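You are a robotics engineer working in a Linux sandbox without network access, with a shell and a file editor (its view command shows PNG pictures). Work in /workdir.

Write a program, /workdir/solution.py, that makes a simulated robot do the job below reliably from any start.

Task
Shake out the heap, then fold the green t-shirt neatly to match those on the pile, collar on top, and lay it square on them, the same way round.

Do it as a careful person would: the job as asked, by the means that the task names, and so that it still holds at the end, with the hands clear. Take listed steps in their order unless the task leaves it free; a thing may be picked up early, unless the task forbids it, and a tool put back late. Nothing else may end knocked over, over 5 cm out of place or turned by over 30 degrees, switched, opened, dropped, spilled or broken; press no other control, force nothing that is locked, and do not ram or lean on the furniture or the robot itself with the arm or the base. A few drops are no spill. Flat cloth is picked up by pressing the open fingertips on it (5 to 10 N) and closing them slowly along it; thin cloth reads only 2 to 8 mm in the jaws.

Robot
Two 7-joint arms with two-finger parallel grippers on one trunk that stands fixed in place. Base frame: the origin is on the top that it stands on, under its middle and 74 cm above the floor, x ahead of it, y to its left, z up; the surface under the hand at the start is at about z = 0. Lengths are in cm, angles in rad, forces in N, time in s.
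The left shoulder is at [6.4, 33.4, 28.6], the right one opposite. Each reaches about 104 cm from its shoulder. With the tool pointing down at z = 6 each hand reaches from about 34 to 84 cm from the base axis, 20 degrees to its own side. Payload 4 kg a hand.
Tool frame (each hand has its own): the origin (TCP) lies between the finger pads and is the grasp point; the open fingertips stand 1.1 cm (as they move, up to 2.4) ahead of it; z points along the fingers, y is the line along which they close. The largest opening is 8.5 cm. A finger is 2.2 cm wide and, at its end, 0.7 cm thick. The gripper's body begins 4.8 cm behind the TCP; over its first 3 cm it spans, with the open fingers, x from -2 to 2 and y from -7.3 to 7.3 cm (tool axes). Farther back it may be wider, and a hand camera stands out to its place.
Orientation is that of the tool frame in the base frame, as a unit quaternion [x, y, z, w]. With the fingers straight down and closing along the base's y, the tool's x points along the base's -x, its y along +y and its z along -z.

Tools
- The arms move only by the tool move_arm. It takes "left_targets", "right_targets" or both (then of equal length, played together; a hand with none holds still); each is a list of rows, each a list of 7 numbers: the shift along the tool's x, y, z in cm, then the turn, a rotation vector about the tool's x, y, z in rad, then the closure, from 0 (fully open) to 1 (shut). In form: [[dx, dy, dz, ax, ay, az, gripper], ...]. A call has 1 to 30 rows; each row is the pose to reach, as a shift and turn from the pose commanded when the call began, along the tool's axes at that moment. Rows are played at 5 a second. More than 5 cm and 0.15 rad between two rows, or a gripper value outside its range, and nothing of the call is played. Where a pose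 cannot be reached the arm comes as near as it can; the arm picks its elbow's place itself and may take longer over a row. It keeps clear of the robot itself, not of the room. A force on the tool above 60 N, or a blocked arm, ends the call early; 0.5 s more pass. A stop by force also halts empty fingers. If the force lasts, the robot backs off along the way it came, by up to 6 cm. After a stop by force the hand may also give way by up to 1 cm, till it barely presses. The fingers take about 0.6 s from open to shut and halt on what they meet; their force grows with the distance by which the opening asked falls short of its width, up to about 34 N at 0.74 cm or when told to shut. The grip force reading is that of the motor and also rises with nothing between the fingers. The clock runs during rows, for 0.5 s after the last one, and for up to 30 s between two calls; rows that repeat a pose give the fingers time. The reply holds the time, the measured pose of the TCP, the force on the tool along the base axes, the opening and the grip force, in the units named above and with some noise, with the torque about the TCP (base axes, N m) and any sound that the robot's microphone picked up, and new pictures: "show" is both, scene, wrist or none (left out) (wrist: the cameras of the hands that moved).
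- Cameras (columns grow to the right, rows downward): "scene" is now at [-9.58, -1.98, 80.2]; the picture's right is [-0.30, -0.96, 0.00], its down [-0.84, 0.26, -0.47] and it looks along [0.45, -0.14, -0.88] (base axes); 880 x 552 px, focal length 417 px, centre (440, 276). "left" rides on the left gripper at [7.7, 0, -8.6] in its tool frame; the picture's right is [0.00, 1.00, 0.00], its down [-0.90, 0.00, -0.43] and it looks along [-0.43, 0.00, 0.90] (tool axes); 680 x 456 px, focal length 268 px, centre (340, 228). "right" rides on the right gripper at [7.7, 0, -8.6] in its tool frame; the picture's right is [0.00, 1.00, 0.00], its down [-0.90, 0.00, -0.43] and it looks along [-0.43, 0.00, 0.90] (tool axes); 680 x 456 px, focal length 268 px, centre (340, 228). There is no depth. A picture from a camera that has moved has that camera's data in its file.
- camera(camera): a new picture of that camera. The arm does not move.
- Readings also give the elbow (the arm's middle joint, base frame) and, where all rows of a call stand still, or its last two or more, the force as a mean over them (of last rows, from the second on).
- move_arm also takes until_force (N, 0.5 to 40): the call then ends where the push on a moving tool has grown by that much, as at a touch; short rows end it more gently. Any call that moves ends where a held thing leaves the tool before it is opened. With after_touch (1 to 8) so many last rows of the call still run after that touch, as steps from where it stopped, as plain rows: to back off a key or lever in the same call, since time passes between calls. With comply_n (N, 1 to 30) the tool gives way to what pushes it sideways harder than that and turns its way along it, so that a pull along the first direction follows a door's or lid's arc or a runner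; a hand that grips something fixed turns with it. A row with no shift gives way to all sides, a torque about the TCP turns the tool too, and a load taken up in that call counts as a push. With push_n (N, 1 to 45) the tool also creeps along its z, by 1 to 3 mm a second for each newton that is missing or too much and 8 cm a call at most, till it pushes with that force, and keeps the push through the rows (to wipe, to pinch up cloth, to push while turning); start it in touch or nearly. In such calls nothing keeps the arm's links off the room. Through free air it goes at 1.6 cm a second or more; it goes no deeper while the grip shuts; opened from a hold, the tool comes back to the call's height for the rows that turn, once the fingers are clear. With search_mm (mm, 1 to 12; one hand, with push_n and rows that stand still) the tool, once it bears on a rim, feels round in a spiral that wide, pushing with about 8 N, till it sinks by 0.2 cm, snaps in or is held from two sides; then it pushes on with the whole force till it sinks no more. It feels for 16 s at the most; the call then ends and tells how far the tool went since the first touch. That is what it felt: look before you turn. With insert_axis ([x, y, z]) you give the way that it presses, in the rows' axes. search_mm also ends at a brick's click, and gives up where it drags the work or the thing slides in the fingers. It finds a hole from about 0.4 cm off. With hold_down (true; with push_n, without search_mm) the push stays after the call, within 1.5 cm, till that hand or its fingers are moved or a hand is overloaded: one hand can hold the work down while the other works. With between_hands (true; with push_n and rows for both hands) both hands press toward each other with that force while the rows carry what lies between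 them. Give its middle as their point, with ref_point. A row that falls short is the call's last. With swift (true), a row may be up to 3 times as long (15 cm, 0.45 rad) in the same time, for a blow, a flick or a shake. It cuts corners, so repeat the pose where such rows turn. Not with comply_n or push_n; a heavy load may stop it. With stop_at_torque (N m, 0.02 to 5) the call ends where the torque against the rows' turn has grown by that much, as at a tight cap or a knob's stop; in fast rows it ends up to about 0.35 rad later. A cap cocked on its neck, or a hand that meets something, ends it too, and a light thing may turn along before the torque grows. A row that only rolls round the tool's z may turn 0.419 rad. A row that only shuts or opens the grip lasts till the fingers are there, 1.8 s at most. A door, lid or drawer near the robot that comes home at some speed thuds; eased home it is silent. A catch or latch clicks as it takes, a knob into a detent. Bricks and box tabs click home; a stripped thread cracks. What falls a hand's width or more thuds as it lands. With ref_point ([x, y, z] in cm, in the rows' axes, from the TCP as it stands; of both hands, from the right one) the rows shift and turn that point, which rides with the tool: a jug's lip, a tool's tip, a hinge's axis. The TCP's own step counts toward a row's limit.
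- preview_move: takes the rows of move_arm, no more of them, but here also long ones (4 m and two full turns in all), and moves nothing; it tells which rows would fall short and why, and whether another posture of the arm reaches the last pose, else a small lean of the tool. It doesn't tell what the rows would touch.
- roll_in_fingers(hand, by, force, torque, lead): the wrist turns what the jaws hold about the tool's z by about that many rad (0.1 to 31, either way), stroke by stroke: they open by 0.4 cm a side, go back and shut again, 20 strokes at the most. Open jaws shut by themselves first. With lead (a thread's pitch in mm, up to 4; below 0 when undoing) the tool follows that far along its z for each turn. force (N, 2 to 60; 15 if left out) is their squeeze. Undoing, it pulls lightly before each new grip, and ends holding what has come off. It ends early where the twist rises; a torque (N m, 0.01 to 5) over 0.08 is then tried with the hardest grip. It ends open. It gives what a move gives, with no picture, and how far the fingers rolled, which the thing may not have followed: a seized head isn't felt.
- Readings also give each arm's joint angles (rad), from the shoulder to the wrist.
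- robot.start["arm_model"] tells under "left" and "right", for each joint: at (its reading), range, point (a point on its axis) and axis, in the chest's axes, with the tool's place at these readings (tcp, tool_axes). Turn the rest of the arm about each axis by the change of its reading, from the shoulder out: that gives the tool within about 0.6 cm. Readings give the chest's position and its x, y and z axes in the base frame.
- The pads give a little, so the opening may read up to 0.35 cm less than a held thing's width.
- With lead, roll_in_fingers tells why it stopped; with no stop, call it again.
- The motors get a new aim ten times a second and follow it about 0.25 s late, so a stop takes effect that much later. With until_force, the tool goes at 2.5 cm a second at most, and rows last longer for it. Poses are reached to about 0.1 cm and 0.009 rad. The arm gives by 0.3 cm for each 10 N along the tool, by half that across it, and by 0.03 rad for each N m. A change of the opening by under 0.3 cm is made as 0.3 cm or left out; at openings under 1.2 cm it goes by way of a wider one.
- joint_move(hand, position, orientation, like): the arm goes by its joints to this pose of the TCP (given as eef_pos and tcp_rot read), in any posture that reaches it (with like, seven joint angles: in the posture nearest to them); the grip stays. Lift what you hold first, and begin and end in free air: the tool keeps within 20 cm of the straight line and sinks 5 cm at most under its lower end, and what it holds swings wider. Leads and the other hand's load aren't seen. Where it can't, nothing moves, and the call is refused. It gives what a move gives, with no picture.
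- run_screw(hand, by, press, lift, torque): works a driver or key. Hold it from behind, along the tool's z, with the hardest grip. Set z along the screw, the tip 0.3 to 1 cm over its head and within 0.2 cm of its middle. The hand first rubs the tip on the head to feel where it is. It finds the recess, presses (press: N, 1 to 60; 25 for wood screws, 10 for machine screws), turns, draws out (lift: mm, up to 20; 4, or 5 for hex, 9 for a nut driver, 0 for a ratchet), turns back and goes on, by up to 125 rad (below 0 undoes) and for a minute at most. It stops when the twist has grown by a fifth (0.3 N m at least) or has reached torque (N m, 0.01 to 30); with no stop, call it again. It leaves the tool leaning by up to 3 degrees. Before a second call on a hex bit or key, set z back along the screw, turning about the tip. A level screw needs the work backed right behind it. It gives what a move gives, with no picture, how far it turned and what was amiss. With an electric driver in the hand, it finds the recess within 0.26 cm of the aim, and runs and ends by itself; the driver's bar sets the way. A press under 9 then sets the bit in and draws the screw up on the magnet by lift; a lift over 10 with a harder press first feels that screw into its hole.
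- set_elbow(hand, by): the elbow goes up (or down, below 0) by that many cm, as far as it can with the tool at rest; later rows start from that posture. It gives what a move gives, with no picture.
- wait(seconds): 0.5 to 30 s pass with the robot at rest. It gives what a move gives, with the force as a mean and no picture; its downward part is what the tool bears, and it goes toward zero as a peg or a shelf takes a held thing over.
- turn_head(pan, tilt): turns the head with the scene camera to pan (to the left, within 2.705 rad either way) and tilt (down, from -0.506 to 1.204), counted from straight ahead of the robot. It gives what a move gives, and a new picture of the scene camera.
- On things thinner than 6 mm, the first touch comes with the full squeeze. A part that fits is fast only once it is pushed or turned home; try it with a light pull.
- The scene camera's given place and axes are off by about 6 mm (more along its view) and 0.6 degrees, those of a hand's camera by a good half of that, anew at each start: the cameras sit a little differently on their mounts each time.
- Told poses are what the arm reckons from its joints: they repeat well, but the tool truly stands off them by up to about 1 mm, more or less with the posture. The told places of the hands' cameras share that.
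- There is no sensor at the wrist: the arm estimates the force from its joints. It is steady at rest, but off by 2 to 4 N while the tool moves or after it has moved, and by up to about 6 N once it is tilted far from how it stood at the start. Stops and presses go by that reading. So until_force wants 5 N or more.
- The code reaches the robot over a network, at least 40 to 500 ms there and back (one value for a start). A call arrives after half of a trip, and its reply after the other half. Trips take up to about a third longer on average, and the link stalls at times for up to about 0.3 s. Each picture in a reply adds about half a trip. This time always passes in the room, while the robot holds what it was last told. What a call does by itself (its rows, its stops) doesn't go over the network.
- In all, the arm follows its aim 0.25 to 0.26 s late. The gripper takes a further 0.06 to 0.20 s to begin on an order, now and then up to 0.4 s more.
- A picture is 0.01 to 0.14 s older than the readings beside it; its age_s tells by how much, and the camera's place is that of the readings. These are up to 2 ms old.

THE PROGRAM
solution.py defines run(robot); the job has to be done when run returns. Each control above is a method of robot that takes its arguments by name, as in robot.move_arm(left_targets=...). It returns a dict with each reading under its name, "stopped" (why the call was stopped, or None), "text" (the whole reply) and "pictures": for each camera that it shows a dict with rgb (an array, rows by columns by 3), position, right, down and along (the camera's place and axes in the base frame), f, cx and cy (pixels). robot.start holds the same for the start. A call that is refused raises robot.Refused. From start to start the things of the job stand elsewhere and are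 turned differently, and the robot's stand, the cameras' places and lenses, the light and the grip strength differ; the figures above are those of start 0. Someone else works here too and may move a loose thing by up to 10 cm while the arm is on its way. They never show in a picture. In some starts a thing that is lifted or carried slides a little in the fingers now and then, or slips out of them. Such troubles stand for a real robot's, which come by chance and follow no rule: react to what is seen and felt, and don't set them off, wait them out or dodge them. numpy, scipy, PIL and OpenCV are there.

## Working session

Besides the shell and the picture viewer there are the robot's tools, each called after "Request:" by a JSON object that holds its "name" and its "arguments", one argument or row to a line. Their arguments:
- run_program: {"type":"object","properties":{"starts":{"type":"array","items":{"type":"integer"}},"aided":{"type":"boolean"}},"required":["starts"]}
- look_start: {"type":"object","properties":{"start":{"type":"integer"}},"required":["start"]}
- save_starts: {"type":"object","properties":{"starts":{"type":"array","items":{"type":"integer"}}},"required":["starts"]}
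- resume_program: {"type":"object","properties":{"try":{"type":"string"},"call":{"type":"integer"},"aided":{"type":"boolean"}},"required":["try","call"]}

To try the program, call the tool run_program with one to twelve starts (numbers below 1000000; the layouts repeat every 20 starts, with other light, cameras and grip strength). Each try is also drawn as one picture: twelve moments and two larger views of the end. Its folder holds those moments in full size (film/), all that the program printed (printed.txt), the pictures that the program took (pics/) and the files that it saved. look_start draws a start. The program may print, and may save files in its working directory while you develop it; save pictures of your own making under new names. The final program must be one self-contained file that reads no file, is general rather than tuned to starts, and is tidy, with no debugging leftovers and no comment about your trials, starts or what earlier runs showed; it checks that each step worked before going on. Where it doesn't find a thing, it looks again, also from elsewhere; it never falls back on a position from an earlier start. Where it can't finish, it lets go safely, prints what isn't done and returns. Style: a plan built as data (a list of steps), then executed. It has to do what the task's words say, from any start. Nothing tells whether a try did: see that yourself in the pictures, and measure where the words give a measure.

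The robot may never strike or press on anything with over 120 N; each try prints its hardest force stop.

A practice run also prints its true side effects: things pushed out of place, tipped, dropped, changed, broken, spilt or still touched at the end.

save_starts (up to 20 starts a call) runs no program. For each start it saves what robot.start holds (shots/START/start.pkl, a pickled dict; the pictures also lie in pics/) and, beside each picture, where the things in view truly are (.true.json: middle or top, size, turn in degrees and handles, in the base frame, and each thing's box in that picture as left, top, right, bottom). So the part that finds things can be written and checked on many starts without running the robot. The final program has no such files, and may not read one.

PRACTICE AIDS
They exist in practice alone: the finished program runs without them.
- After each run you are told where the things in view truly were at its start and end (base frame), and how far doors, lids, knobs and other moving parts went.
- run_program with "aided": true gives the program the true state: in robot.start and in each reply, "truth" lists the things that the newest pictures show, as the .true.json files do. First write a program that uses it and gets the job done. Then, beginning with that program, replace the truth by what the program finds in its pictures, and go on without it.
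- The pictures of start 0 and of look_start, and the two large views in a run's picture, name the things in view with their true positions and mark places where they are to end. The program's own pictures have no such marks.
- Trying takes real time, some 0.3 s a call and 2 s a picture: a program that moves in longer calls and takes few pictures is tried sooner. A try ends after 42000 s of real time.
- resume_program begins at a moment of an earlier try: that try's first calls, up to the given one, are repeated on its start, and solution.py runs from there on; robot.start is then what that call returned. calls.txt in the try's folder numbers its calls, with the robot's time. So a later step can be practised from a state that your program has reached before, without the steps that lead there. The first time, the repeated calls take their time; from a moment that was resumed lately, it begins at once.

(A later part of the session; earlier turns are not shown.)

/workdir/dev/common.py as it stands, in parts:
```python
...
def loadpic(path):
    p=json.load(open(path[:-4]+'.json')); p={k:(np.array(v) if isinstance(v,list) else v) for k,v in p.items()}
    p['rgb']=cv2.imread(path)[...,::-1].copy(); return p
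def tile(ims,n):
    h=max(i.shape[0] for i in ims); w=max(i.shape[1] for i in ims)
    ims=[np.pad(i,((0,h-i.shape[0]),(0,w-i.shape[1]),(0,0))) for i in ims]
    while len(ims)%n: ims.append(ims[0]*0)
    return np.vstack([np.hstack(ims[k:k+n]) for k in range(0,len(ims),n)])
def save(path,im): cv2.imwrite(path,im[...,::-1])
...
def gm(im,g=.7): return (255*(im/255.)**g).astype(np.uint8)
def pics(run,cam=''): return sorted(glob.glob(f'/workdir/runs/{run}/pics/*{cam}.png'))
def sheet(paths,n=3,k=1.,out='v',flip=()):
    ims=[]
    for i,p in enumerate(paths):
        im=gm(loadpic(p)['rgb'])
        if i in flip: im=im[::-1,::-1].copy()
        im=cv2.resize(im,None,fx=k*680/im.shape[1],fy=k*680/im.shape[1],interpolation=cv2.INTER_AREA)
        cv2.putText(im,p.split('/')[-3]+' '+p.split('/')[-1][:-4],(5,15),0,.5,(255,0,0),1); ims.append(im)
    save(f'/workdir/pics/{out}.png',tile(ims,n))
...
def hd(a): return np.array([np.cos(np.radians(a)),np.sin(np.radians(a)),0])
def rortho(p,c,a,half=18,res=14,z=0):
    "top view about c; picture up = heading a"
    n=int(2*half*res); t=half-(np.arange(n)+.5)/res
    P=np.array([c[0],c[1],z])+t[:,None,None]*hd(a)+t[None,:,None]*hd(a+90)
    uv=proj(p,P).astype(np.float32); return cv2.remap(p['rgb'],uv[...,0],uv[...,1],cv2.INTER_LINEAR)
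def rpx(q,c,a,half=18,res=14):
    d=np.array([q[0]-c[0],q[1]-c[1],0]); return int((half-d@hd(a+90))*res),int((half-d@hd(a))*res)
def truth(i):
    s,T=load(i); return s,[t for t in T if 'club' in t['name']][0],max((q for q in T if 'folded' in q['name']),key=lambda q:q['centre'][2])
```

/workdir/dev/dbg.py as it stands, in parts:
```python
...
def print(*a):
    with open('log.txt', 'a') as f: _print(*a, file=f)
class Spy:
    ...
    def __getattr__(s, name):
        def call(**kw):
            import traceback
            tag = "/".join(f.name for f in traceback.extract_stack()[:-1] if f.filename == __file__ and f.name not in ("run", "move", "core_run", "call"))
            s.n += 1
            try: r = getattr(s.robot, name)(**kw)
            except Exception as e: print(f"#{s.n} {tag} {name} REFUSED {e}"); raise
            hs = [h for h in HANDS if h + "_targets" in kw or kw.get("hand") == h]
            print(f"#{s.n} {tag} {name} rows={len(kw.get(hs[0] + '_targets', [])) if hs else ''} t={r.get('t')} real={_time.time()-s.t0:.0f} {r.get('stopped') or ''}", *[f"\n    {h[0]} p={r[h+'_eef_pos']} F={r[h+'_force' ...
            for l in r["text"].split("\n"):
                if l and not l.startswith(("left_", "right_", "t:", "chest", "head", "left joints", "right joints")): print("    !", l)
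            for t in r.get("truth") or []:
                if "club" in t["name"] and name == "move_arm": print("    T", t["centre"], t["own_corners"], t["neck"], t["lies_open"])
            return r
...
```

Request:
{"name": "run_program", "arguments": {
  "starts": [30,31,32,33,34,35,36,37,38,39],
  "aided": true
}}

```text
start 30: the program ran to its end; ended at 31 s after 10 calls; force stops 0; side effects: none; picture: runs/007_start30/film.png
truly, at the start (base frame, cm): green club t-shirt middle [17.2, -10.0, 3.4], its own corners (two of the hem, then the upper outer ends) [[24.1, -5.9, 0.1], [18.1, -10.0, 0.1], [8.7, -3.1, 0.1], [25.3, -14.6, 0.1]], the middle of its top edge [8.3, -11.5, 0.8], 20% lying open; folded green t-shirt middle [44.9, -30.9, 5.2], turned 140.0 degrees; folded green t-shirt middle [44.3, -32.0, 3.1], turned 141.0 degrees; folded green t-shirt middle [44.9, -31.8, 1.0], turned 138.0 degrees
truly, at the end (base frame, cm): green club t-shirt middle [17.2, -10.0, 3.4], its own corners (two of the hem, then the upper outer ends) [[24.1, -5.9, 0.1], [18.1, -10.0, 0.1], [8.7, -3.1, 0.1], [25.3, -14.6, 0.1]], the middle of its top edge [8.3, -11.5, 0.8], 20% lying open; folded green t-shirt middle [44.9, -30.9, 5.2], turned 140.0 degrees; folded green t-shirt middle [44.3, -32.0, 3.1], turned 141.0 degrees; folded green t-shirt middle [44.9, -31.8, 1.0], turned 138.0 degrees

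start 31: the program ran to its end; ended at 26 s after 10 calls; force stops 0; side effects: none; picture: runs/007_start31/film.png
truly, at the start (base frame, cm): green club t-shirt middle [29.6, -14.3, 3.4], its own corners (two of the hem, then the upper outer ends) [[32.3, -6.8, 0.1], [30.2, -13.7, 0.1], [18.6, -14.4, 0.1], [38.8, -12.6, 0.1]], the middle of its top edge [23.7, -21.2, 0.8], 20% lying open; folded green t-shirt middle [51.0, -27.7, 5.2], turned 121.0 degrees; folded green t-shirt middle [49.6, -27.6, 3.1], turned 122.0 degrees; folded green t-shirt middle [50.6, -27.9, 1.0], turned 120.0 degrees
truly, at the end (base frame, cm): green club t-shirt middle [29.6, -14.3, 3.4], its own corners (two of the hem, then the upper outer ends) [[32.3, -6.8, 0.1], [30.2, -13.7, 0.1], [18.6, -14.4, 0.1], [38.8, -12.6, 0.1]], the middle of its top edge [23.7, -21.2, 0.8], 20% lying open; folded green t-shirt middle [51.0, -27.7, 5.2], turned 121.0 degrees; folded green t-shirt middle [49.6, -27.6, 3.1], turned 122.0 degrees; folded green t-shirt middle [50.6, -27.9, 1.0], turned 120.0 degrees

start 32: the program ran to its end; ended at 27 s after 10 calls; force stops 0; side effects: none; picture: runs/007_start32/film.png
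truly, at the start (base frame, cm): green club t-shirt middle [27.5, -11.6, 3.4], its own corners (two of the hem, then the upper outer ends) [[30.7, -4.3, 0.1], [28.3, -11.1, 0.1], [16.6, -11.1, 0.1], [36.8, -10.5, 0.1]], the middle of its top edge [21.3, -18.1, 0.8], 20% lying open; folded green t-shirt middle [42.3, -28.6, 5.2], turned 162.0 degrees; folded green t-shirt middle [41.5, -29.2, 3.1], turned 163.0 degrees; folded green t-shirt middle [42.2, -28.8, 1.0], turned 161.0 degrees
truly, at the end (base frame, cm): green club t-shirt middle [27.5, -11.6, 3.4], its own corners (two of the hem, then the upper outer ends) [[30.7, -4.3, 0.1], [28.3, -11.1, 0.1], [16.6, -11.1, 0.1], [36.8, -10.5, 0.1]], the middle of its top edge [21.3, -18.1, 0.8], 20% lying open; folded green t-shirt middle [42.3, -28.6, 5.2], turned 162.0 degrees; folded green t-shirt middle [41.5, -29.2, 3.1], turned 163.0 degrees; folded green t-shirt middle [42.2, -28.8, 1.0], turned 161.0 degrees

start 33: the program ran to its end; ended at 31 s after 10 calls; force stops 0; side effects: none; picture: runs/007_start33/film.png
truly, at the start (base frame, cm): green club t-shirt middle [21.3, -16.2, 3.4], its own corners (two of the hem, then the upper outer ends) [[27.1, -10.8, 0.1], [22.2, -16.0, 0.1], [11.5, -11.5, 0.1], [30.3, -18.9, 0.1]], the middle of its top edge [13.0, -19.7, 0.8], 20% lying open; folded green t-shirt middle [38.9, -32.8, 5.2], turned 141.0 degrees; folded green t-shirt middle [38.4, -34.0, 3.1], turned 142.0 degrees; folded green t-shirt middle [39.0, -33.8, 1.0], turned 140.0 degrees
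truly, at the end (base frame, cm): green club t-shirt middle [21.3, -16.2, 3.4], its own corners (two of the hem, then the upper outer ends) [[27.1, -10.8, 0.1], [22.2, -16.0, 0.1], [11.5, -11.5, 0.1], [30.3, -18.9, 0.1]], the middle of its top edge [13.0, -19.7, 0.8], 20% lying open; folded green t-shirt middle [38.9, -32.8, 5.2], turned 141.0 degrees; folded green t-shirt middle [38.4, -34.0, 3.1], turned 142.0 degrees; folded green t-shirt middle [39.0, -33.8, 1.0], turned 140.0 degrees

start 34: the program ran to its end; ended at 29 s after 10 calls; force stops 0; side effects: none; picture: runs/007_start34/film.png
truly, at the start (base frame, cm): green club t-shirt middle [25.7, -14.1, 3.4], its own corners (two of the hem, then the upper outer ends) [[27.8, -6.4, 0.1], [26.4, -13.5, 0.1], [14.8, -15.2, 0.1], [34.8, -11.7, 0.1]], the middle of its top edge [20.4, -21.5, 0.8], 20% lying open; folded green t-shirt middle [35.7, -33.7, 5.2], turned 154.0 degrees; folded green t-shirt middle [35.0, -34.5, 3.1], turned 155.0 degrees; folded green t-shirt middle [35.9, -34.3, 1.0], turned 153.0 degrees
truly, at the end (base frame, cm): green club t-shirt middle [25.7, -14.1, 3.4], its own corners (two of the hem, then the upper outer ends) [[27.8, -6.4, 0.1], [26.4, -13.5, 0.1], [14.8, -15.2, 0.1], [34.8, -11.7, 0.1]], the middle of its top edge [20.4, -21.5, 0.8], 20% lying open; folded green t-shirt middle [35.7, -33.7, 5.2], turned 154.0 degrees; folded green t-shirt middle [35.0, -34.5, 3.1], turned 155.0 degrees; folded green t-shirt middle [35.9, -34.3, 1.0], turned 153.0 degrees

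start 35: the program ran to its end; ended at 28 s after 10 calls; force stops 0; side effects: none; picture: runs/007_start35/film.png
truly, at the start (base frame, cm): green club t-shirt middle [25.6, -14.1, 3.4], its own corners (two of the hem, then the upper outer ends) [[28.5, -6.6, 0.1], [26.4, -13.5, 0.1], [14.7, -14.0, 0.1], [34.9, -12.6, 0.1]], the middle of its top edge [19.7, -20.8, 0.8], 20% lying open; folded green t-shirt middle [41.5, -25.8, 5.2], turned 157.0 degrees; folded green t-shirt middle [40.7, -26.5, 3.1], turned 158.0 degrees; folded green t-shirt middle [41.6, -26.3, 1.0], turned 155.0 degrees
truly, at the end (base frame, cm): green club t-shirt middle [25.6, -14.1, 3.4], its own corners (two of the hem, then the upper outer ends) [[28.5, -6.6, 0.1], [26.4, -13.5, 0.1], [14.7, -14.0, 0.1], [34.9, -12.6, 0.1]], the middle of its top edge [19.7, -20.8, 0.8], 20% lying open; folded green t-shirt middle [41.5, -25.8, 5.2], turned 157.0 degrees; folded green t-shirt middle [40.7, -26.5, 3.1], turned 158.0 degrees; folded green t-shirt middle [41.6, -26.3, 1.0], turned 155.0 degrees

start 36: the program ran to its end; ended at 27 s after 10 calls; force stops 0; side effects: none; picture: runs/007_start36/film.png
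truly, at the start (base frame, cm): green club t-shirt middle [28.4, -9.5, 3.4], its own corners (two of the hem, then the upper outer ends) [[34.6, -4.3, 0.1], [29.4, -9.3, 0.1], [18.9, -4.1, 0.1], [37.2, -12.6, 0.1]], the middle of its top edge [19.9, -12.5, 0.8], 20% lying open; folded green t-shirt middle [40.4, -26.4, 5.2], turned 143.0 degrees; folded green t-shirt middle [39.9, -27.7, 3.1], turned 144.0 degrees; folded green t-shirt middle [40.6, -27.5, 1.0], turned 141.0 degrees
truly, at the end (base frame, cm): green club t-shirt middle [28.4, -9.5, 3.4], its own corners (two of the hem, then the upper outer ends) [[34.6, -4.3, 0.1], [29.4, -9.3, 0.1], [18.9, -4.1, 0.1], [37.2, -12.6, 0.1]], the middle of its top edge [19.9, -12.5, 0.8], 20% lying open; folded green t-shirt middle [40.4, -26.4, 5.2], turned 143.0 degrees; folded green t-shirt middle [39.9, -27.7, 3.1], turned 144.0 degrees; folded green t-shirt middle [40.6, -27.5, 1.0], turned 141.0 degrees

start 37: the program ran to its end; ended at 26 s after 10 calls; force stops 0; side effects: none; picture: runs/007_start37/film.png
truly, at the start (base frame, cm): green club t-shirt middle [25.0, -4.0, 3.4], its own corners (two of the hem, then the upper outer ends) [[31.0, 1.3, 0.1], [25.9, -3.8, 0.1], [15.4, 1.1, 0.1], [33.9, -7.0, 0.1]], the middle of its top edge [16.6, -7.2, 0.8], 20% lying open; folded green t-shirt middle [41.2, -30.8, 5.2], turned 131.0 degrees; folded green t-shirt middle [40.1, -31.2, 3.1], turned 132.0 degrees; folded green t-shirt middle [40.8, -31.0, 1.0], turned 130.0 degrees
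truly, at the end (base frame, cm): green club t-shirt middle [25.0, -4.0, 3.4], its own corners (two of the hem, then the upper outer ends) [[31.0, 1.3, 0.1], [25.9, -3.8, 0.1], [15.4, 1.1, 0.1], [33.9, -7.0, 0.1]], the middle of its top edge [16.6, -7.2, 0.8], 20% lying open; folded green t-shirt middle [41.2, -30.8, 5.2], turned 131.0 degrees; folded green t-shirt middle [40.1, -31.2, 3.1], turned 132.0 degrees; folded green t-shirt middle [40.8, -31.0, 1.0], turned 130.0 degrees

start 38: the program ran to its end; ended at 26 s after 10 calls; force stops 0; side effects: none; picture: runs/007_start38/film.png
truly, at the start (base frame, cm): green club t-shirt middle [26.4, -5.8, 3.4], its own corners (two of the hem, then the upper outer ends) [[29.5, 1.5, 0.1], [27.1, -5.3, 0.1], [15.5, -5.4, 0.1], [35.7, -4.6, 0.1]], the middle of its top edge [20.2, -12.4, 0.8], 20% lying open; folded green t-shirt middle [40.9, -30.0, 5.2], turned 154.0 degrees; folded green t-shirt middle [40.2, -30.9, 3.1], turned 155.0 degrees; folded green t-shirt middle [41.1, -30.7, 1.0], turned 153.0 degrees
truly, at the end (base frame, cm): green club t-shirt middle [26.4, -5.8, 3.4], its own corners (two of the hem, then the upper outer ends) [[29.5, 1.5, 0.1], [27.1, -5.3, 0.1], [15.5, -5.4, 0.1], [35.7, -4.6, 0.1]], the middle of its top edge [20.2, -12.4, 0.8], 20% lying open; folded green t-shirt middle [40.9, -30.0, 5.2], turned 154.0 degrees; folded green t-shirt middle [40.2, -30.9, 3.1], turned 155.0 degrees; folded green t-shirt middle [41.1, -30.7, 1.0], turned 153.0 degrees

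start 39: the program ran to its end; ended at 25 s after 10 calls; force stops 0; side effects: none; picture: runs/007_start39/film.png
truly, at the start (base frame, cm): green club t-shirt middle [20.0, -6.9, 3.4], its own corners (two of the hem, then the upper outer ends) [[27.1, -3.2, 0.1], [20.9, -6.9, 0.1], [11.9, 0.5, 0.1], [27.8, -11.9, 0.1]], the middle of its top edge [11.0, -7.9, 0.8], 20% lying open; folded green t-shirt middle [38.0, -21.4, 5.2], turned 146.0 degrees; folded green t-shirt middle [37.6, -22.6, 3.1], turned 147.0 degrees; folded green t-shirt middle [38.3, -22.5, 1.0], turned 145.0 degrees
truly, at the end (base frame, cm): green club t-shirt middle [20.0, -6.9, 3.4], its own corners (two of the hem, then the upper outer ends) [[27.1, -3.2, 0.1], [20.9, -6.9, 0.1], [11.9, 0.5, 0.1], [27.8, -11.9, 0.1]], the middle of its top edge [11.0, -7.9, 0.8], 20% lying open; folded green t-shirt middle [38.0, -21.4, 5.2], turned 146.0 degrees; folded green t-shirt middle [37.6, -22.6, 3.1], turned 147.0 degrees; folded green t-shirt middle [38.3, -22.5, 1.0], turned 145.0 degrees
```

```bash
cd /workdir; ls runs/006_start20 runs/006_start20/pics; cat runs/006_start20/log.txt; grep -h -E "REFUSED|!" runs/00[67]_*/log.txt | sort | uniq -c | sort -rn | head -20
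```

```text
runs/006_start20:
calls.txt
film
film.png
log.txt
pics
printed.txt
solution.py

runs/006_start20/pics:
000_left.json
000_left.png
000_right.json
000_right.png
000_scene.json
000_scene.png
005_right.json
005_right.png
007_right.json
007_right.png
011_left.json
011_left.png
013_scene.json
013_scene.png
#1 travel joint_move rows=0 t=7.2 real=21  
    l p=[30.03, 17.96, 38.42] F=[1.1, 0.5, -0.3] w=8.51 g=0.2 q=[0.61, -0.08, 0.04, 1.68, 0.01, 1.53, 0.14]
#2 look_down/travel joint_move rows=0 t=15.7 real=45  
    r p=[36.14, -37.63, 38.48] F=[0.1, -1.0, 1.1] w=8.51 g=0.1 q=[-0.24, -0.1, -0.0, 1.71, -0.08, 1.43, 0.68]
#3 look_down camera rows= t=None real=47 
    ! taken
#4 look_down/travel joint_move rows=0 t=17.7 real=53  
    r p=[43.16, -25.47, 38.43] F=[0.2, -0.3, 0.6] w=8.51 g=0.0 q=[0.15, 0.06, -0.02, 1.55, -0.03, 1.4, 0.27]
#5 look_down camera rows= t=None real=54 
    ! taken
#6 travel joint_move rows=0 t=19.3 real=58  
    r p=[41.97, -34.04, 38.4] F=[0.4, 0.2, 0.8] w=8.51 g=0.0 q=[0.02, 0.11, 0.07, 1.5, -0.01, 1.53, 0.48]
#7 look_down/travel joint_move rows=0 t=22.0 real=65  
    l p=[21.48, -11.81, 38.45] F=[1.7, -0.7, -0.3] w=8.51 g=0.0 q=[1.21, 0.29, -0.05, 1.27, 0.03, 1.45, -0.13]
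#8 look_down camera rows= t=None real=67 
    ! taken
#9 travel joint_move rows=0 t=24.9 real=74  
    l p=[29.97, 22.03, 38.36] F=[2.2, 0.3, -1.5] w=8.51 g=0.0 q=[0.46, -0.12, 0.03, 1.73, 0.0, 1.54, 0.27]
#10  turn_head rows= t=26.1 real=79 
     60     ! taken
      8     ! stops so far: 1
      2     ! stopped (right hand): the arm was blocked (forearm on something outside); the commanded pose is now the measured one
      1     ! the right forearm leant on something, up to 44 N
      1     ! the right forearm leant on something, up to 35 N
```

```bash
cd /workdir/dev; cat > t.py <<'E'
from common import *
def run(i): return f'00{6 if i<30 else 7}_start{i}'
sheet([p for i in (20,24,35) for p in pics(run(i))[-4:]],n=4,k=.7)
print(pics(run(20)))
E
python3 t.py
```

```text
['/workdir/runs/006_start20/pics/000_left.png', '/workdir/runs/006_start20/pics/000_right.png', '/workdir/runs/006_start20/pics/000_scene.png', '/workdir/runs/006_start20/pics/005_right.png', '/workdir/runs/006_start20/pics/007_right.png', '/workdir/runs/006_start20/pics/011_left.png', '/workdir/runs/006_start20/pics/013_scene.png']
```

View /workdir/pics/v.png

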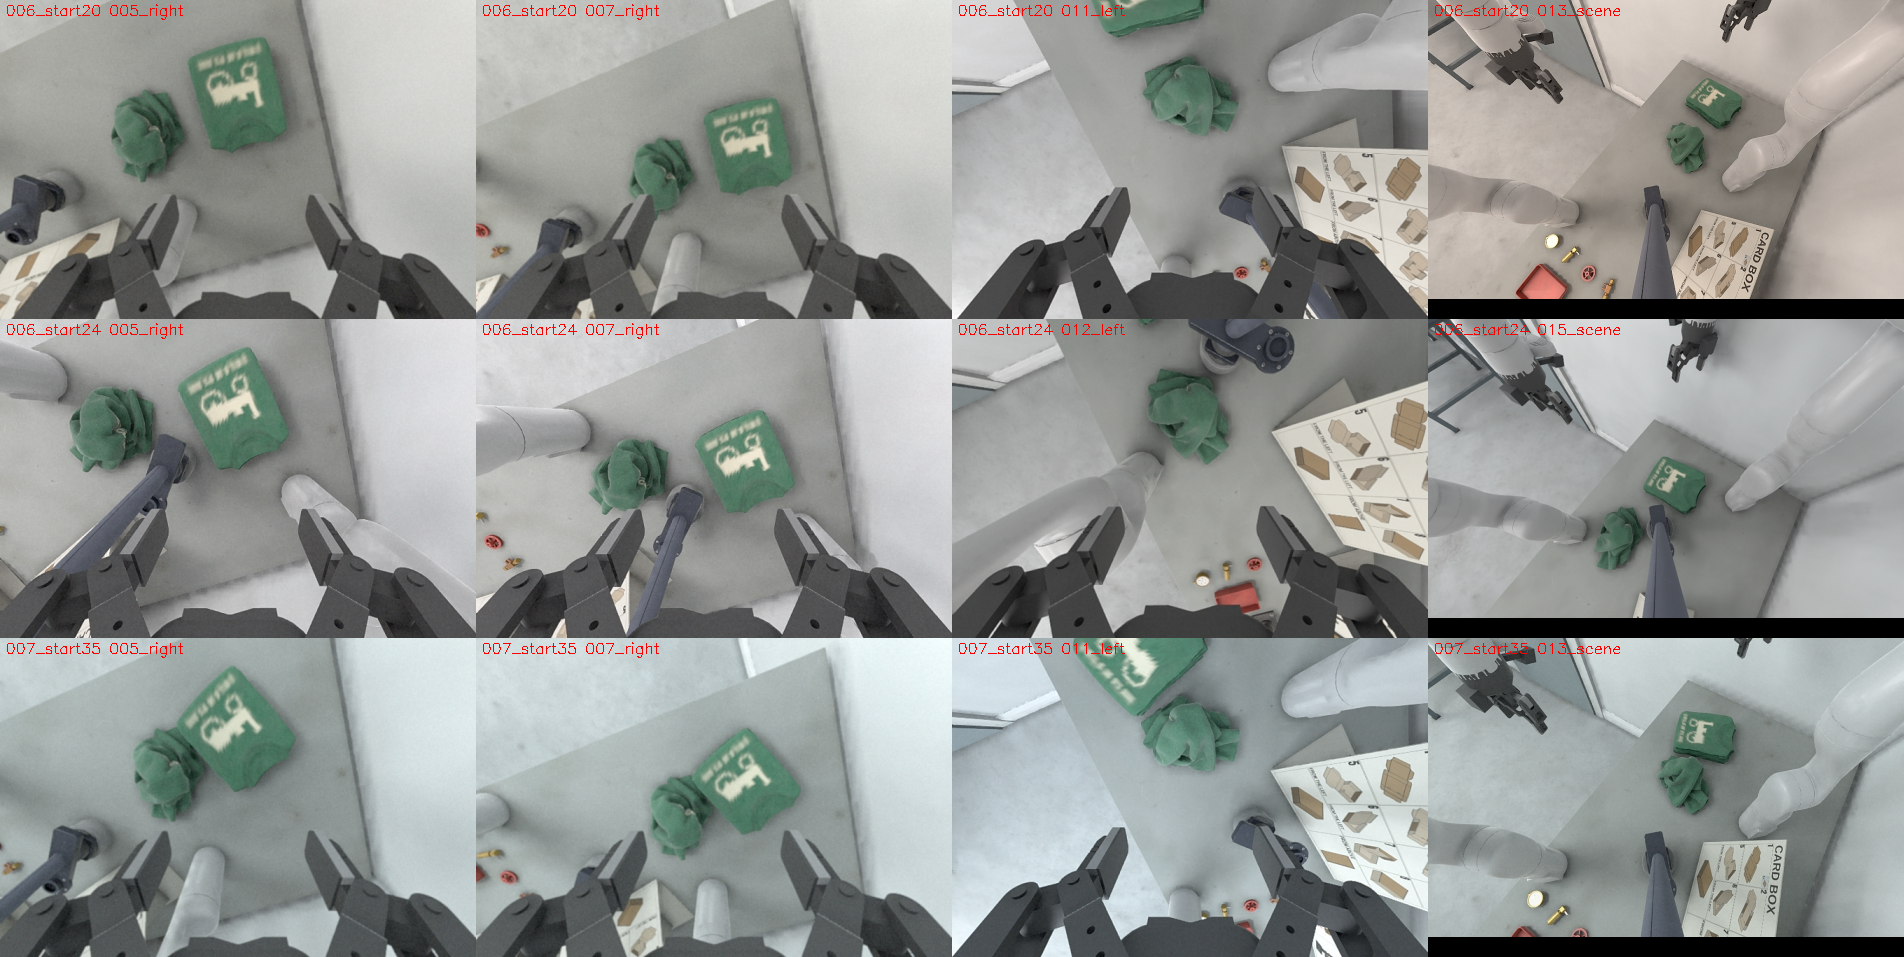

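```bash
cd /workdir/dev; grep -B3 "leant" ../runs/00[67]_*/log.txt | cut -c1-220; cat > t.py <<'E'
from common import *
def run(i): return f'00{6 if i<30 else 7}_start{i}'
ims=[]
for i in (20,21,22,23,25,29,35,36,39,24,28,30):
    s,t,pl=truth(i-20); p=loadpic(pics(run(i),'left')[-1]); c=np.array(t['centre'])
    d=np.array(t['neck'])-c; a0=np.degrees(np.arctan2(d[1],d[0]))
    im=gm(rortho(p,c,a0+45,16,14,.3),.6).copy()
    P=[np.array(t['own_corners'][2])-.2*hd(a0+146)+1.2*hd(a0+58),np.array(t['own_corners'][3])-.8*hd(a0-30)]
    for q in t['own_corners']: cv2.circle(im,rpx(q,c,a0+45,16,14),2,(255,0,0),-1)
    for q in P: cv2.circle(im,rpx(q,c,a0+45,16,14),4,(255,255,0),1)
    cv2.putText(im,str(i),(5,15),0,.5,(255,0,0),1); ims.append(im)
save('../pics/v.png',tile(ims,4))
E
python3 t.py
```

```text
../runs/006_start24/log.txt-    ! taken
../runs/006_start24/log.txt-#6 travel joint_move rows=0 t=27.1 real=79 stopped (right hand): the arm was blocked (forearm on something outside); the commanded pose is now the measured one 
../runs/006_start24/log.txt-    r p=[37.04, -16.05, 39.34] F=[-2.8, 3.3, 0.6] w=8.4 g=0.1 q=[0.42, 0.06, -0.04, 1.52, -0.05, 1.51, 0.01]
../runs/006_start24/log.txt:    ! the right forearm leant on something, up to 35 N
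--
../runs/006_start28/log.txt-    ! taken
../runs/006_start28/log.txt-#6 travel joint_move rows=0 t=22.3 real=69 stopped (right hand): the arm was blocked (forearm on something outside); the commanded pose is now the measured one 
../runs/006_start28/log.txt-    r p=[39.03, -13.83, 39.32] F=[-3.4, 1.2, 3.4] w=8.53 g=0.0 q=[0.43, 0.13, -0.05, 1.45, -0.06, 1.52, 0.04]
../runs/006_start28/log.txt:    ! the right forearm leant on something, up to 44 N
```

View /workdir/pics/v.png

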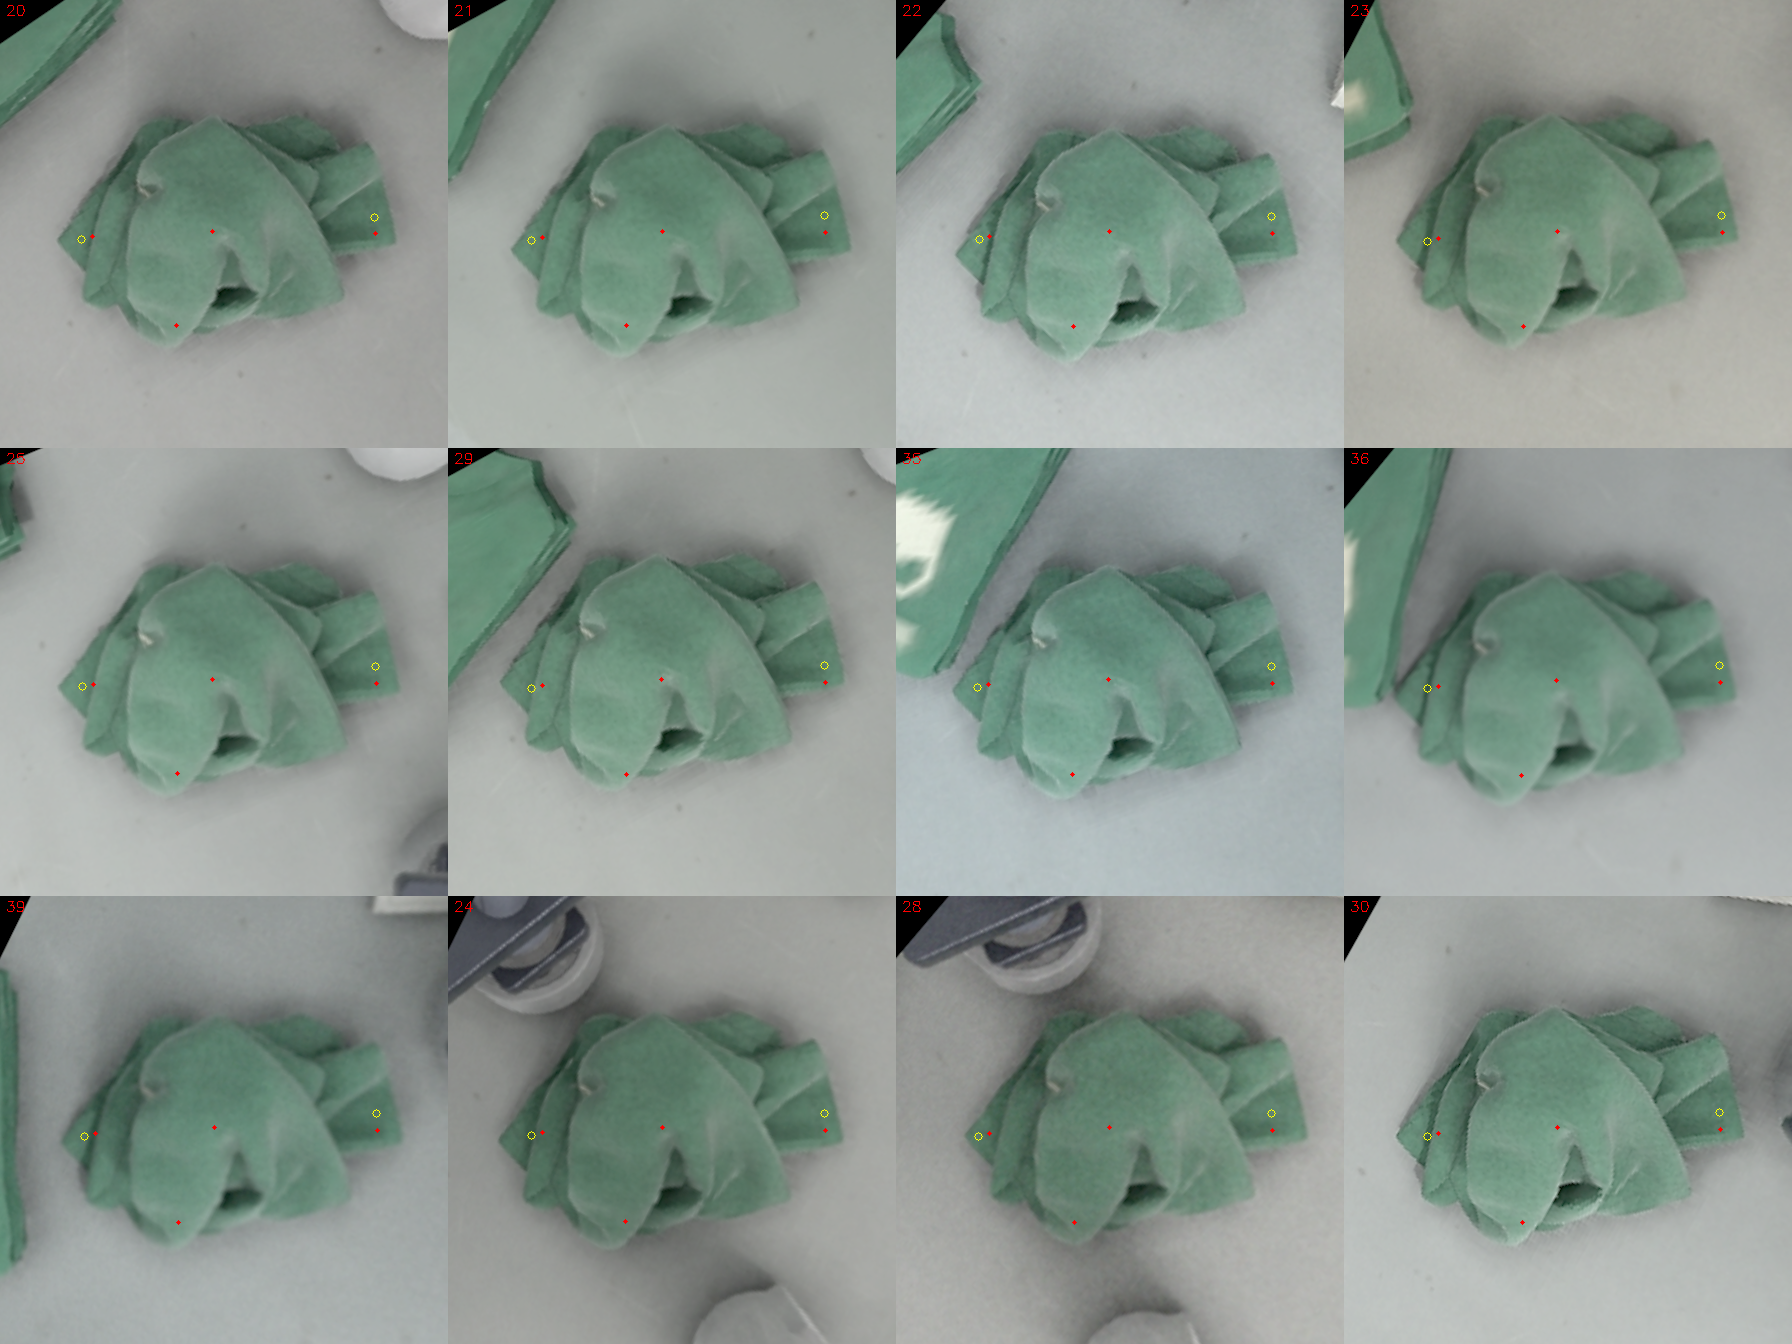

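```bash
cd /workdir/dev; cat > t.py <<'E'
from common import *
S=(0,1,2,3,6,7,11,12,13,14,17,18)
ims=[]
for i in S:
    P=pics(f'005_start{i}','scene'); ims.append(gm(rortho(loadpic(P[2+1]) if 0 else loadpic(P[2]),(24,-2),25,32,7,.3),.6))
save('../pics/v.png',tile(ims,4))
ims=[]
for i in S:
    P=pics(f'005_start{i}','scene'); ims.append(gm(rortho(loadpic(P[4]),(32,0),0,32,7,.3),.6))
save('../pics/v2.png',tile(ims,4))
print(P)
E
python3 t.py
```

```text
['/workdir/runs/005_start18/pics/000_scene.png', '/workdir/runs/005_start18/pics/007_scene.png', '/workdir/runs/005_start18/pics/011_scene.png', '/workdir/runs/005_start18/pics/018_scene.png', '/workdir/runs/005_start18/pics/019_scene.png', '/workdir/runs/005_start18/pics/020_scene.png', '/workdir/runs/005_start18/pics/023_scene.png', '/workdir/runs/005_start18/pics/024_scene.png', '/workdir/runs/005_start18/pics/025_scene.png', '/workdir/runs/005_start18/pics/026_scene.png', '/workdir/runs/005_start18/pics/030_scene.png', '/workdir/runs/005_start18/pics/031_scene.png', '/workdir/runs/005_start18/pics/032_scene.png', '/workdir/runs/005_start18/pics/033_scene.png']
```

View /workdir/pics/v.png

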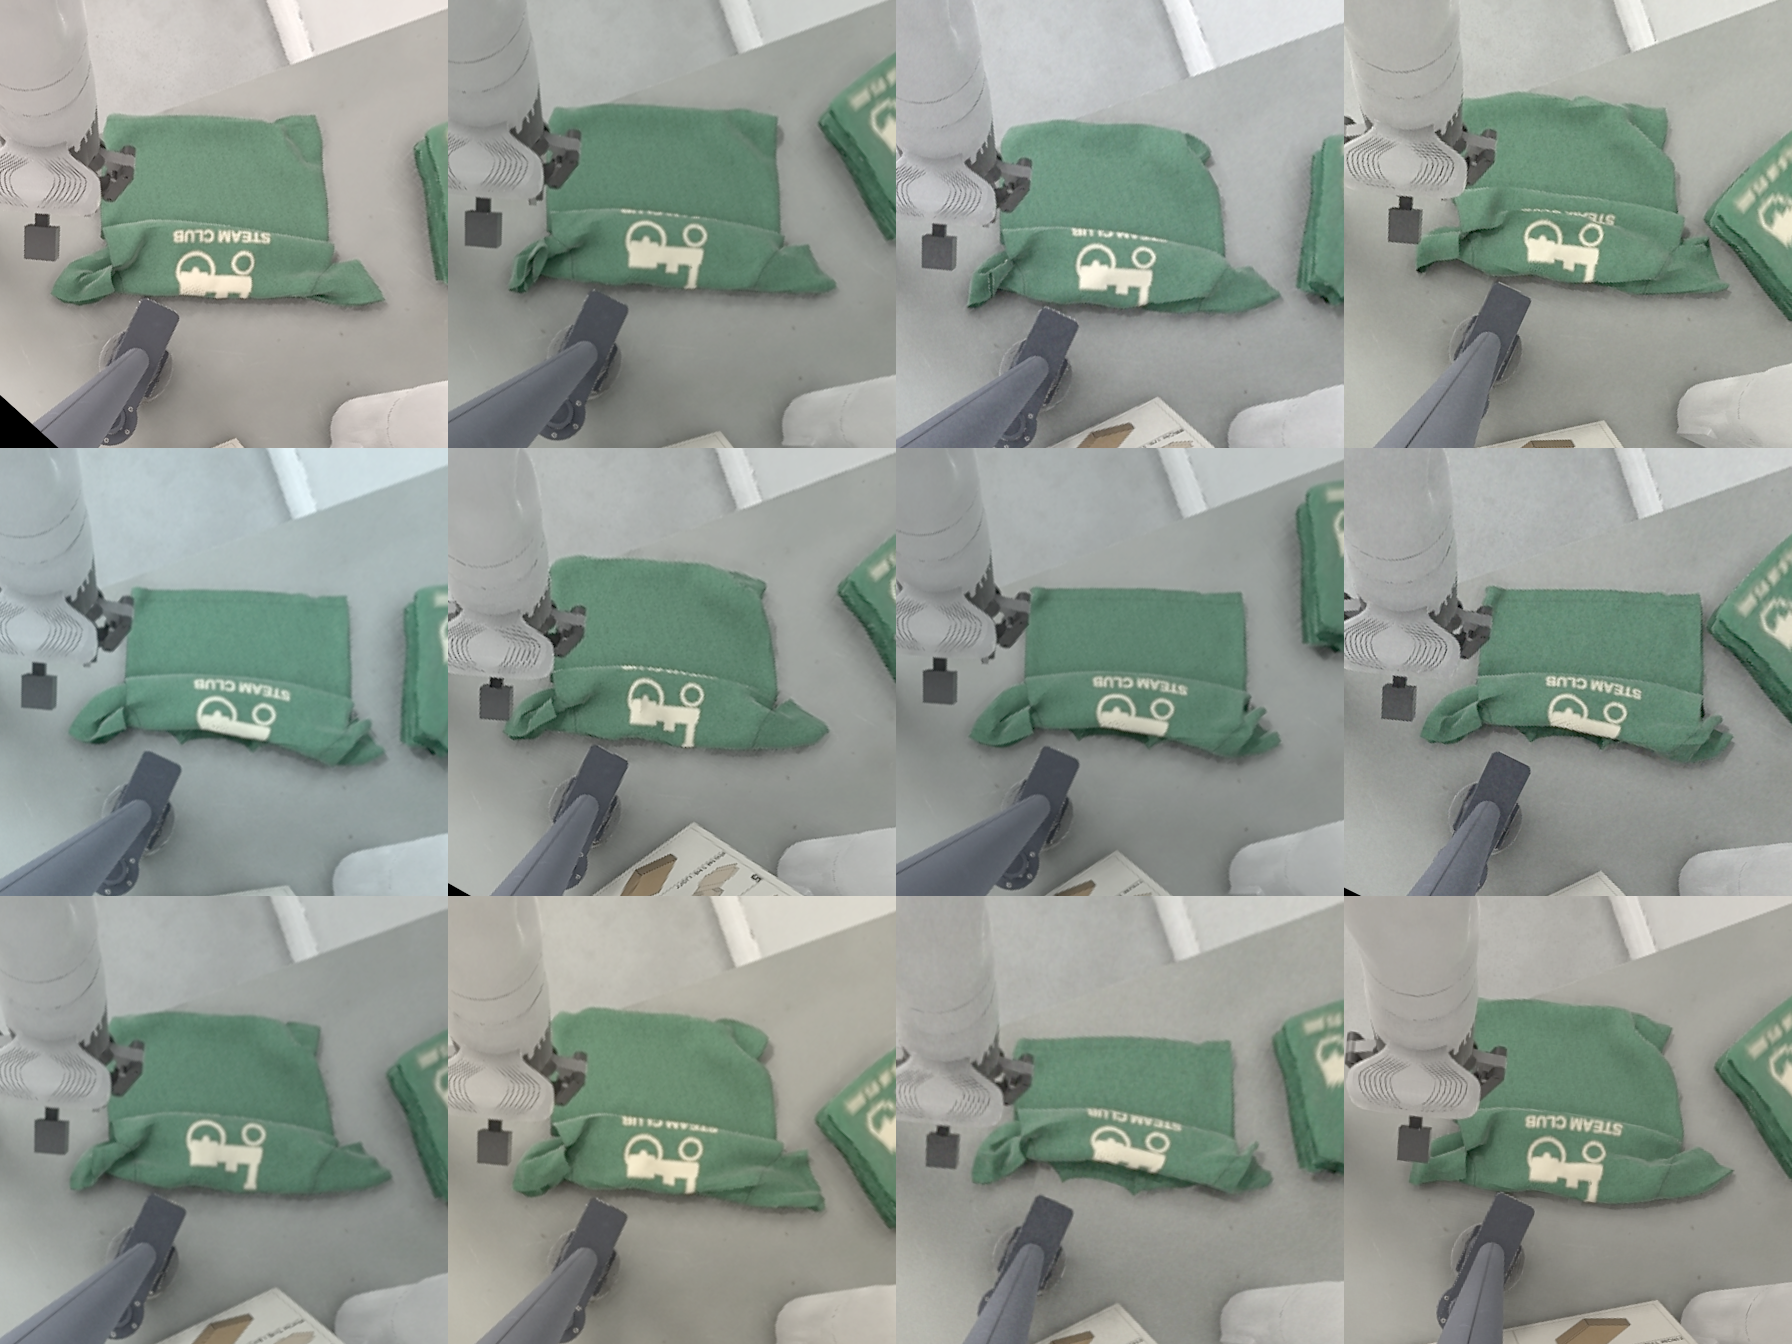

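View /workdir/pics/v2.png

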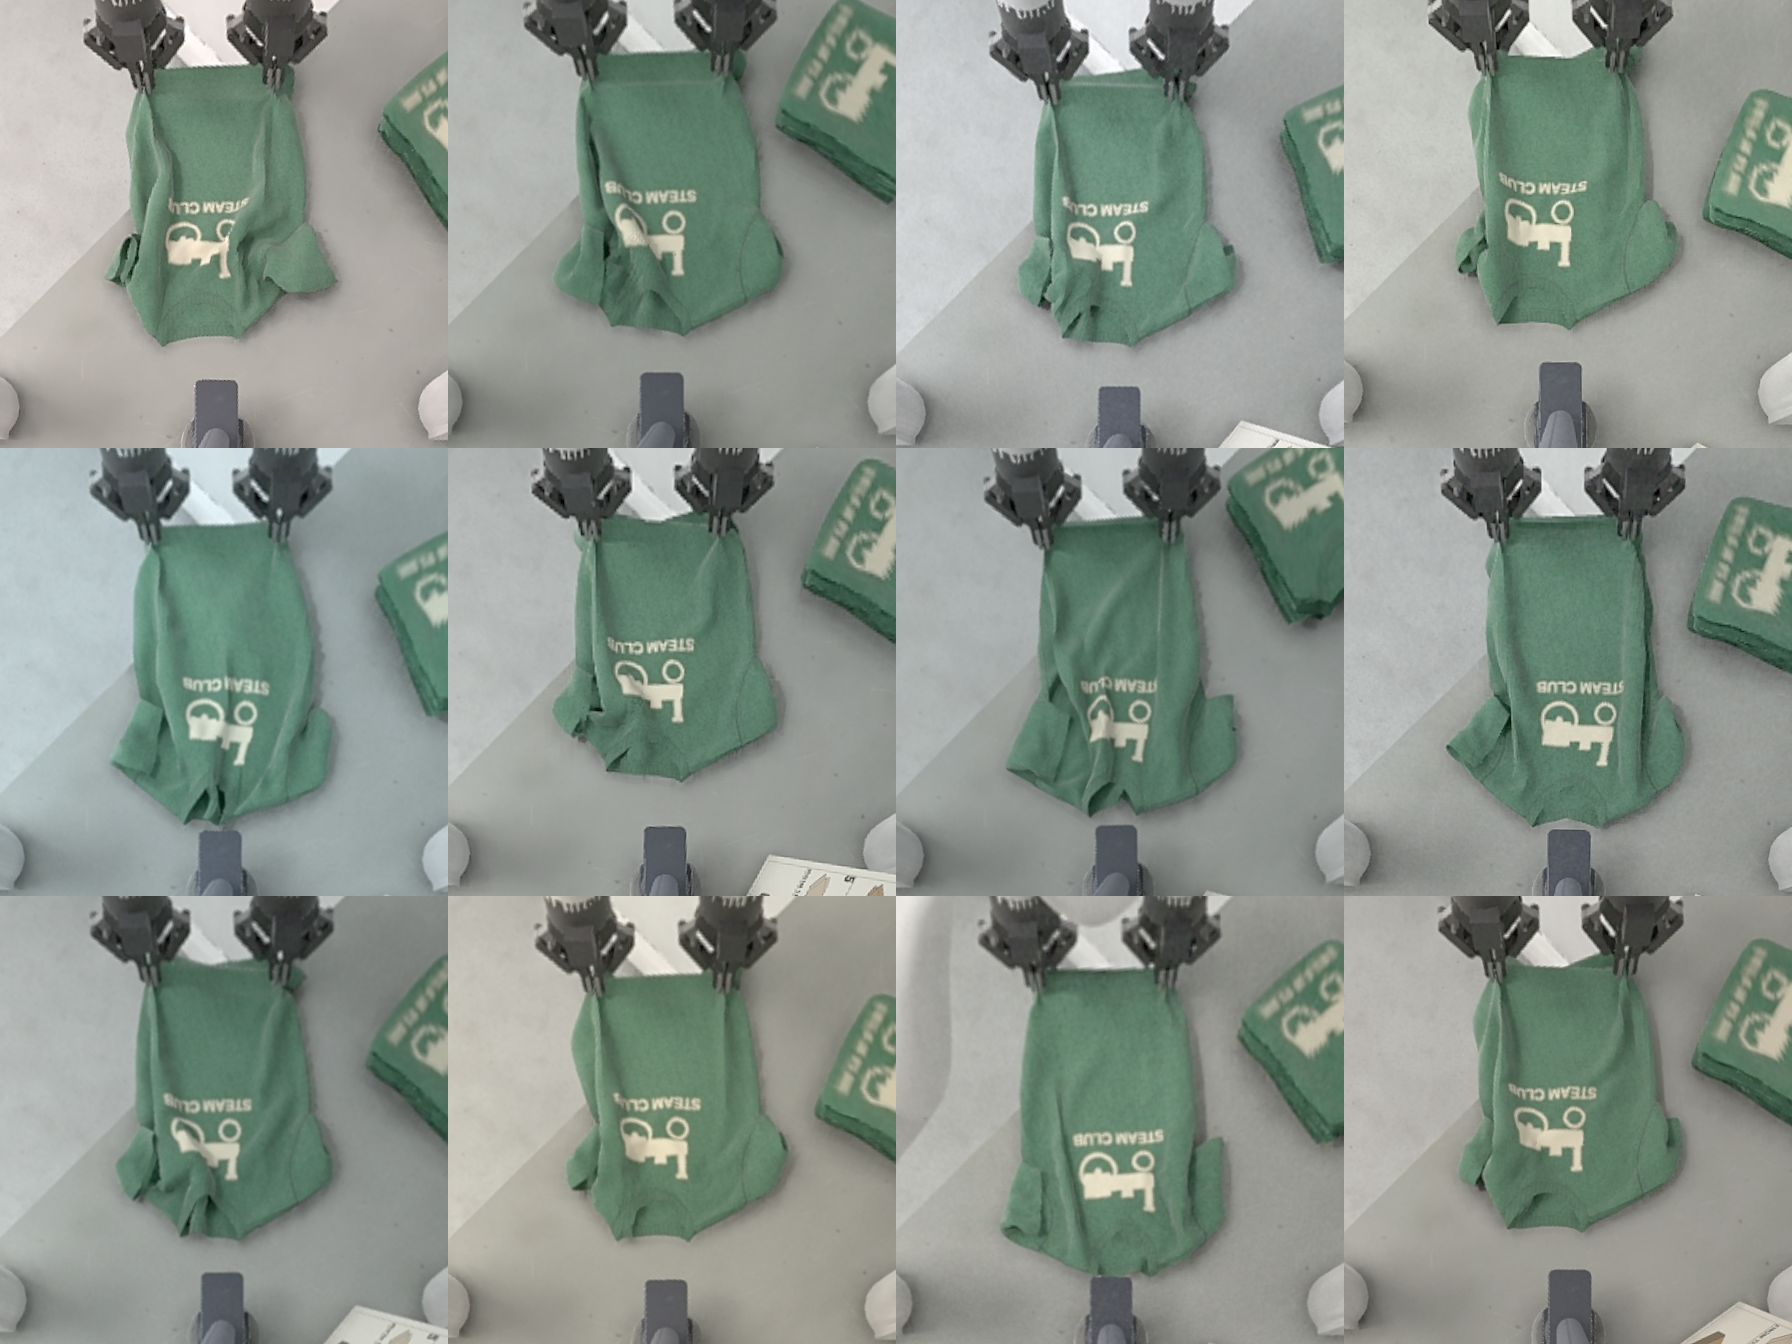

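```bash
cd /workdir/runs; for d in 006_start20 006_start29 007_start30 007_start39; do stat -c '%y %n' $d/pics/000_scene.png $d/log.txt $d/film.png; done; tail -1 006_start29/log.txt 2>/dev/null; tail -n1 007_start30/log.txt; cat 006_start20/calls.txt
```

```text
1970-01-01 00:00:00.000000000 +0000 006_start20/pics/000_scene.png
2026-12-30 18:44:13.520074914 +0000 006_start20/log.txt
1970-01-01 00:00:00.000000000 +0000 006_start20/film.png
1970-01-01 00:00:00.000000000 +0000 006_start29/pics/000_scene.png
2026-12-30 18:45:32.348077795 +0000 006_start29/log.txt
1970-01-01 00:00:00.000000000 +0000 006_start29/film.png
1970-01-01 00:00:00.000000000 +0000 007_start30/pics/000_scene.png
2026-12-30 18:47:58.061822548 +0000 007_start30/log.txt
1970-01-01 00:00:00.000000000 +0000 007_start30/film.png
1970-01-01 00:00:00.000000000 +0000 007_start39/pics/000_scene.png
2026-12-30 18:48:52.744085119 +0000 007_start39/log.txt
1970-01-01 00:00:00.000000000 +0000 007_start39/film.png
#10  turn_head rows= t=30.7 real=82 
#10  turn_head rows= t=31.0 real=95 
1 7.2 s joint_move
2 15.7 s joint_move
3 15.7 s camera
4 17.7 s joint_move
5 17.8 s camera
6 19.3 s joint_move
7 22.0 s joint_move
8 22.1 s camera
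9 24.9 s joint_move
10 26.1 s turn_head
```

```bash
cd /workdir/runs; for d in 005_* 006_* 007_*; do echo $(stat -c '%y' $d/log.txt | cut -c12-19) $d $(grep -o 'real=[0-9]*' $d/log.txt | tail -1); done | sort -k2.1,2.3 -k1,1
```

```text
15:51:58 005_start7 real=4386
16:00:26 005_start2 real=4897
16:01:43 005_start18 real=4973
16:03:44 005_start3 real=5153
16:04:21 005_start0 real=5126
16:06:07 005_start1 real=5233
16:08:11 005_start14 real=5419
16:10:26 005_start13 real=5555
16:20:45 005_start11 real=6174
16:24:11 005_start17 real=6380
16:25:44 005_start6 real=6408
16:40:03 005_start12 real=7335
18:44:13 006_start20 real=79
18:44:13 006_start21 real=82
18:44:23 006_start22 real=89
18:44:24 006_start23 real=91
18:44:52 006_start28 real=118
18:45:04 006_start24 real=129
18:45:09 006_start25 real=75
18:45:21 006_start27 real=70
18:45:24 006_start26 real=74
18:45:32 006_start29 real=82
18:47:43 007_start31 real=77
18:47:51 007_start38 real=82
18:47:53 007_start35 real=83
18:47:57 007_start34 real=86
18:47:58 007_start30 real=95
18:48:07 007_start33 real=95
18:48:34 007_start37 real=77
18:48:52 007_start39 real=75
18:48:56 007_start32 real=79
18:49:07 007_start36 real=77
```

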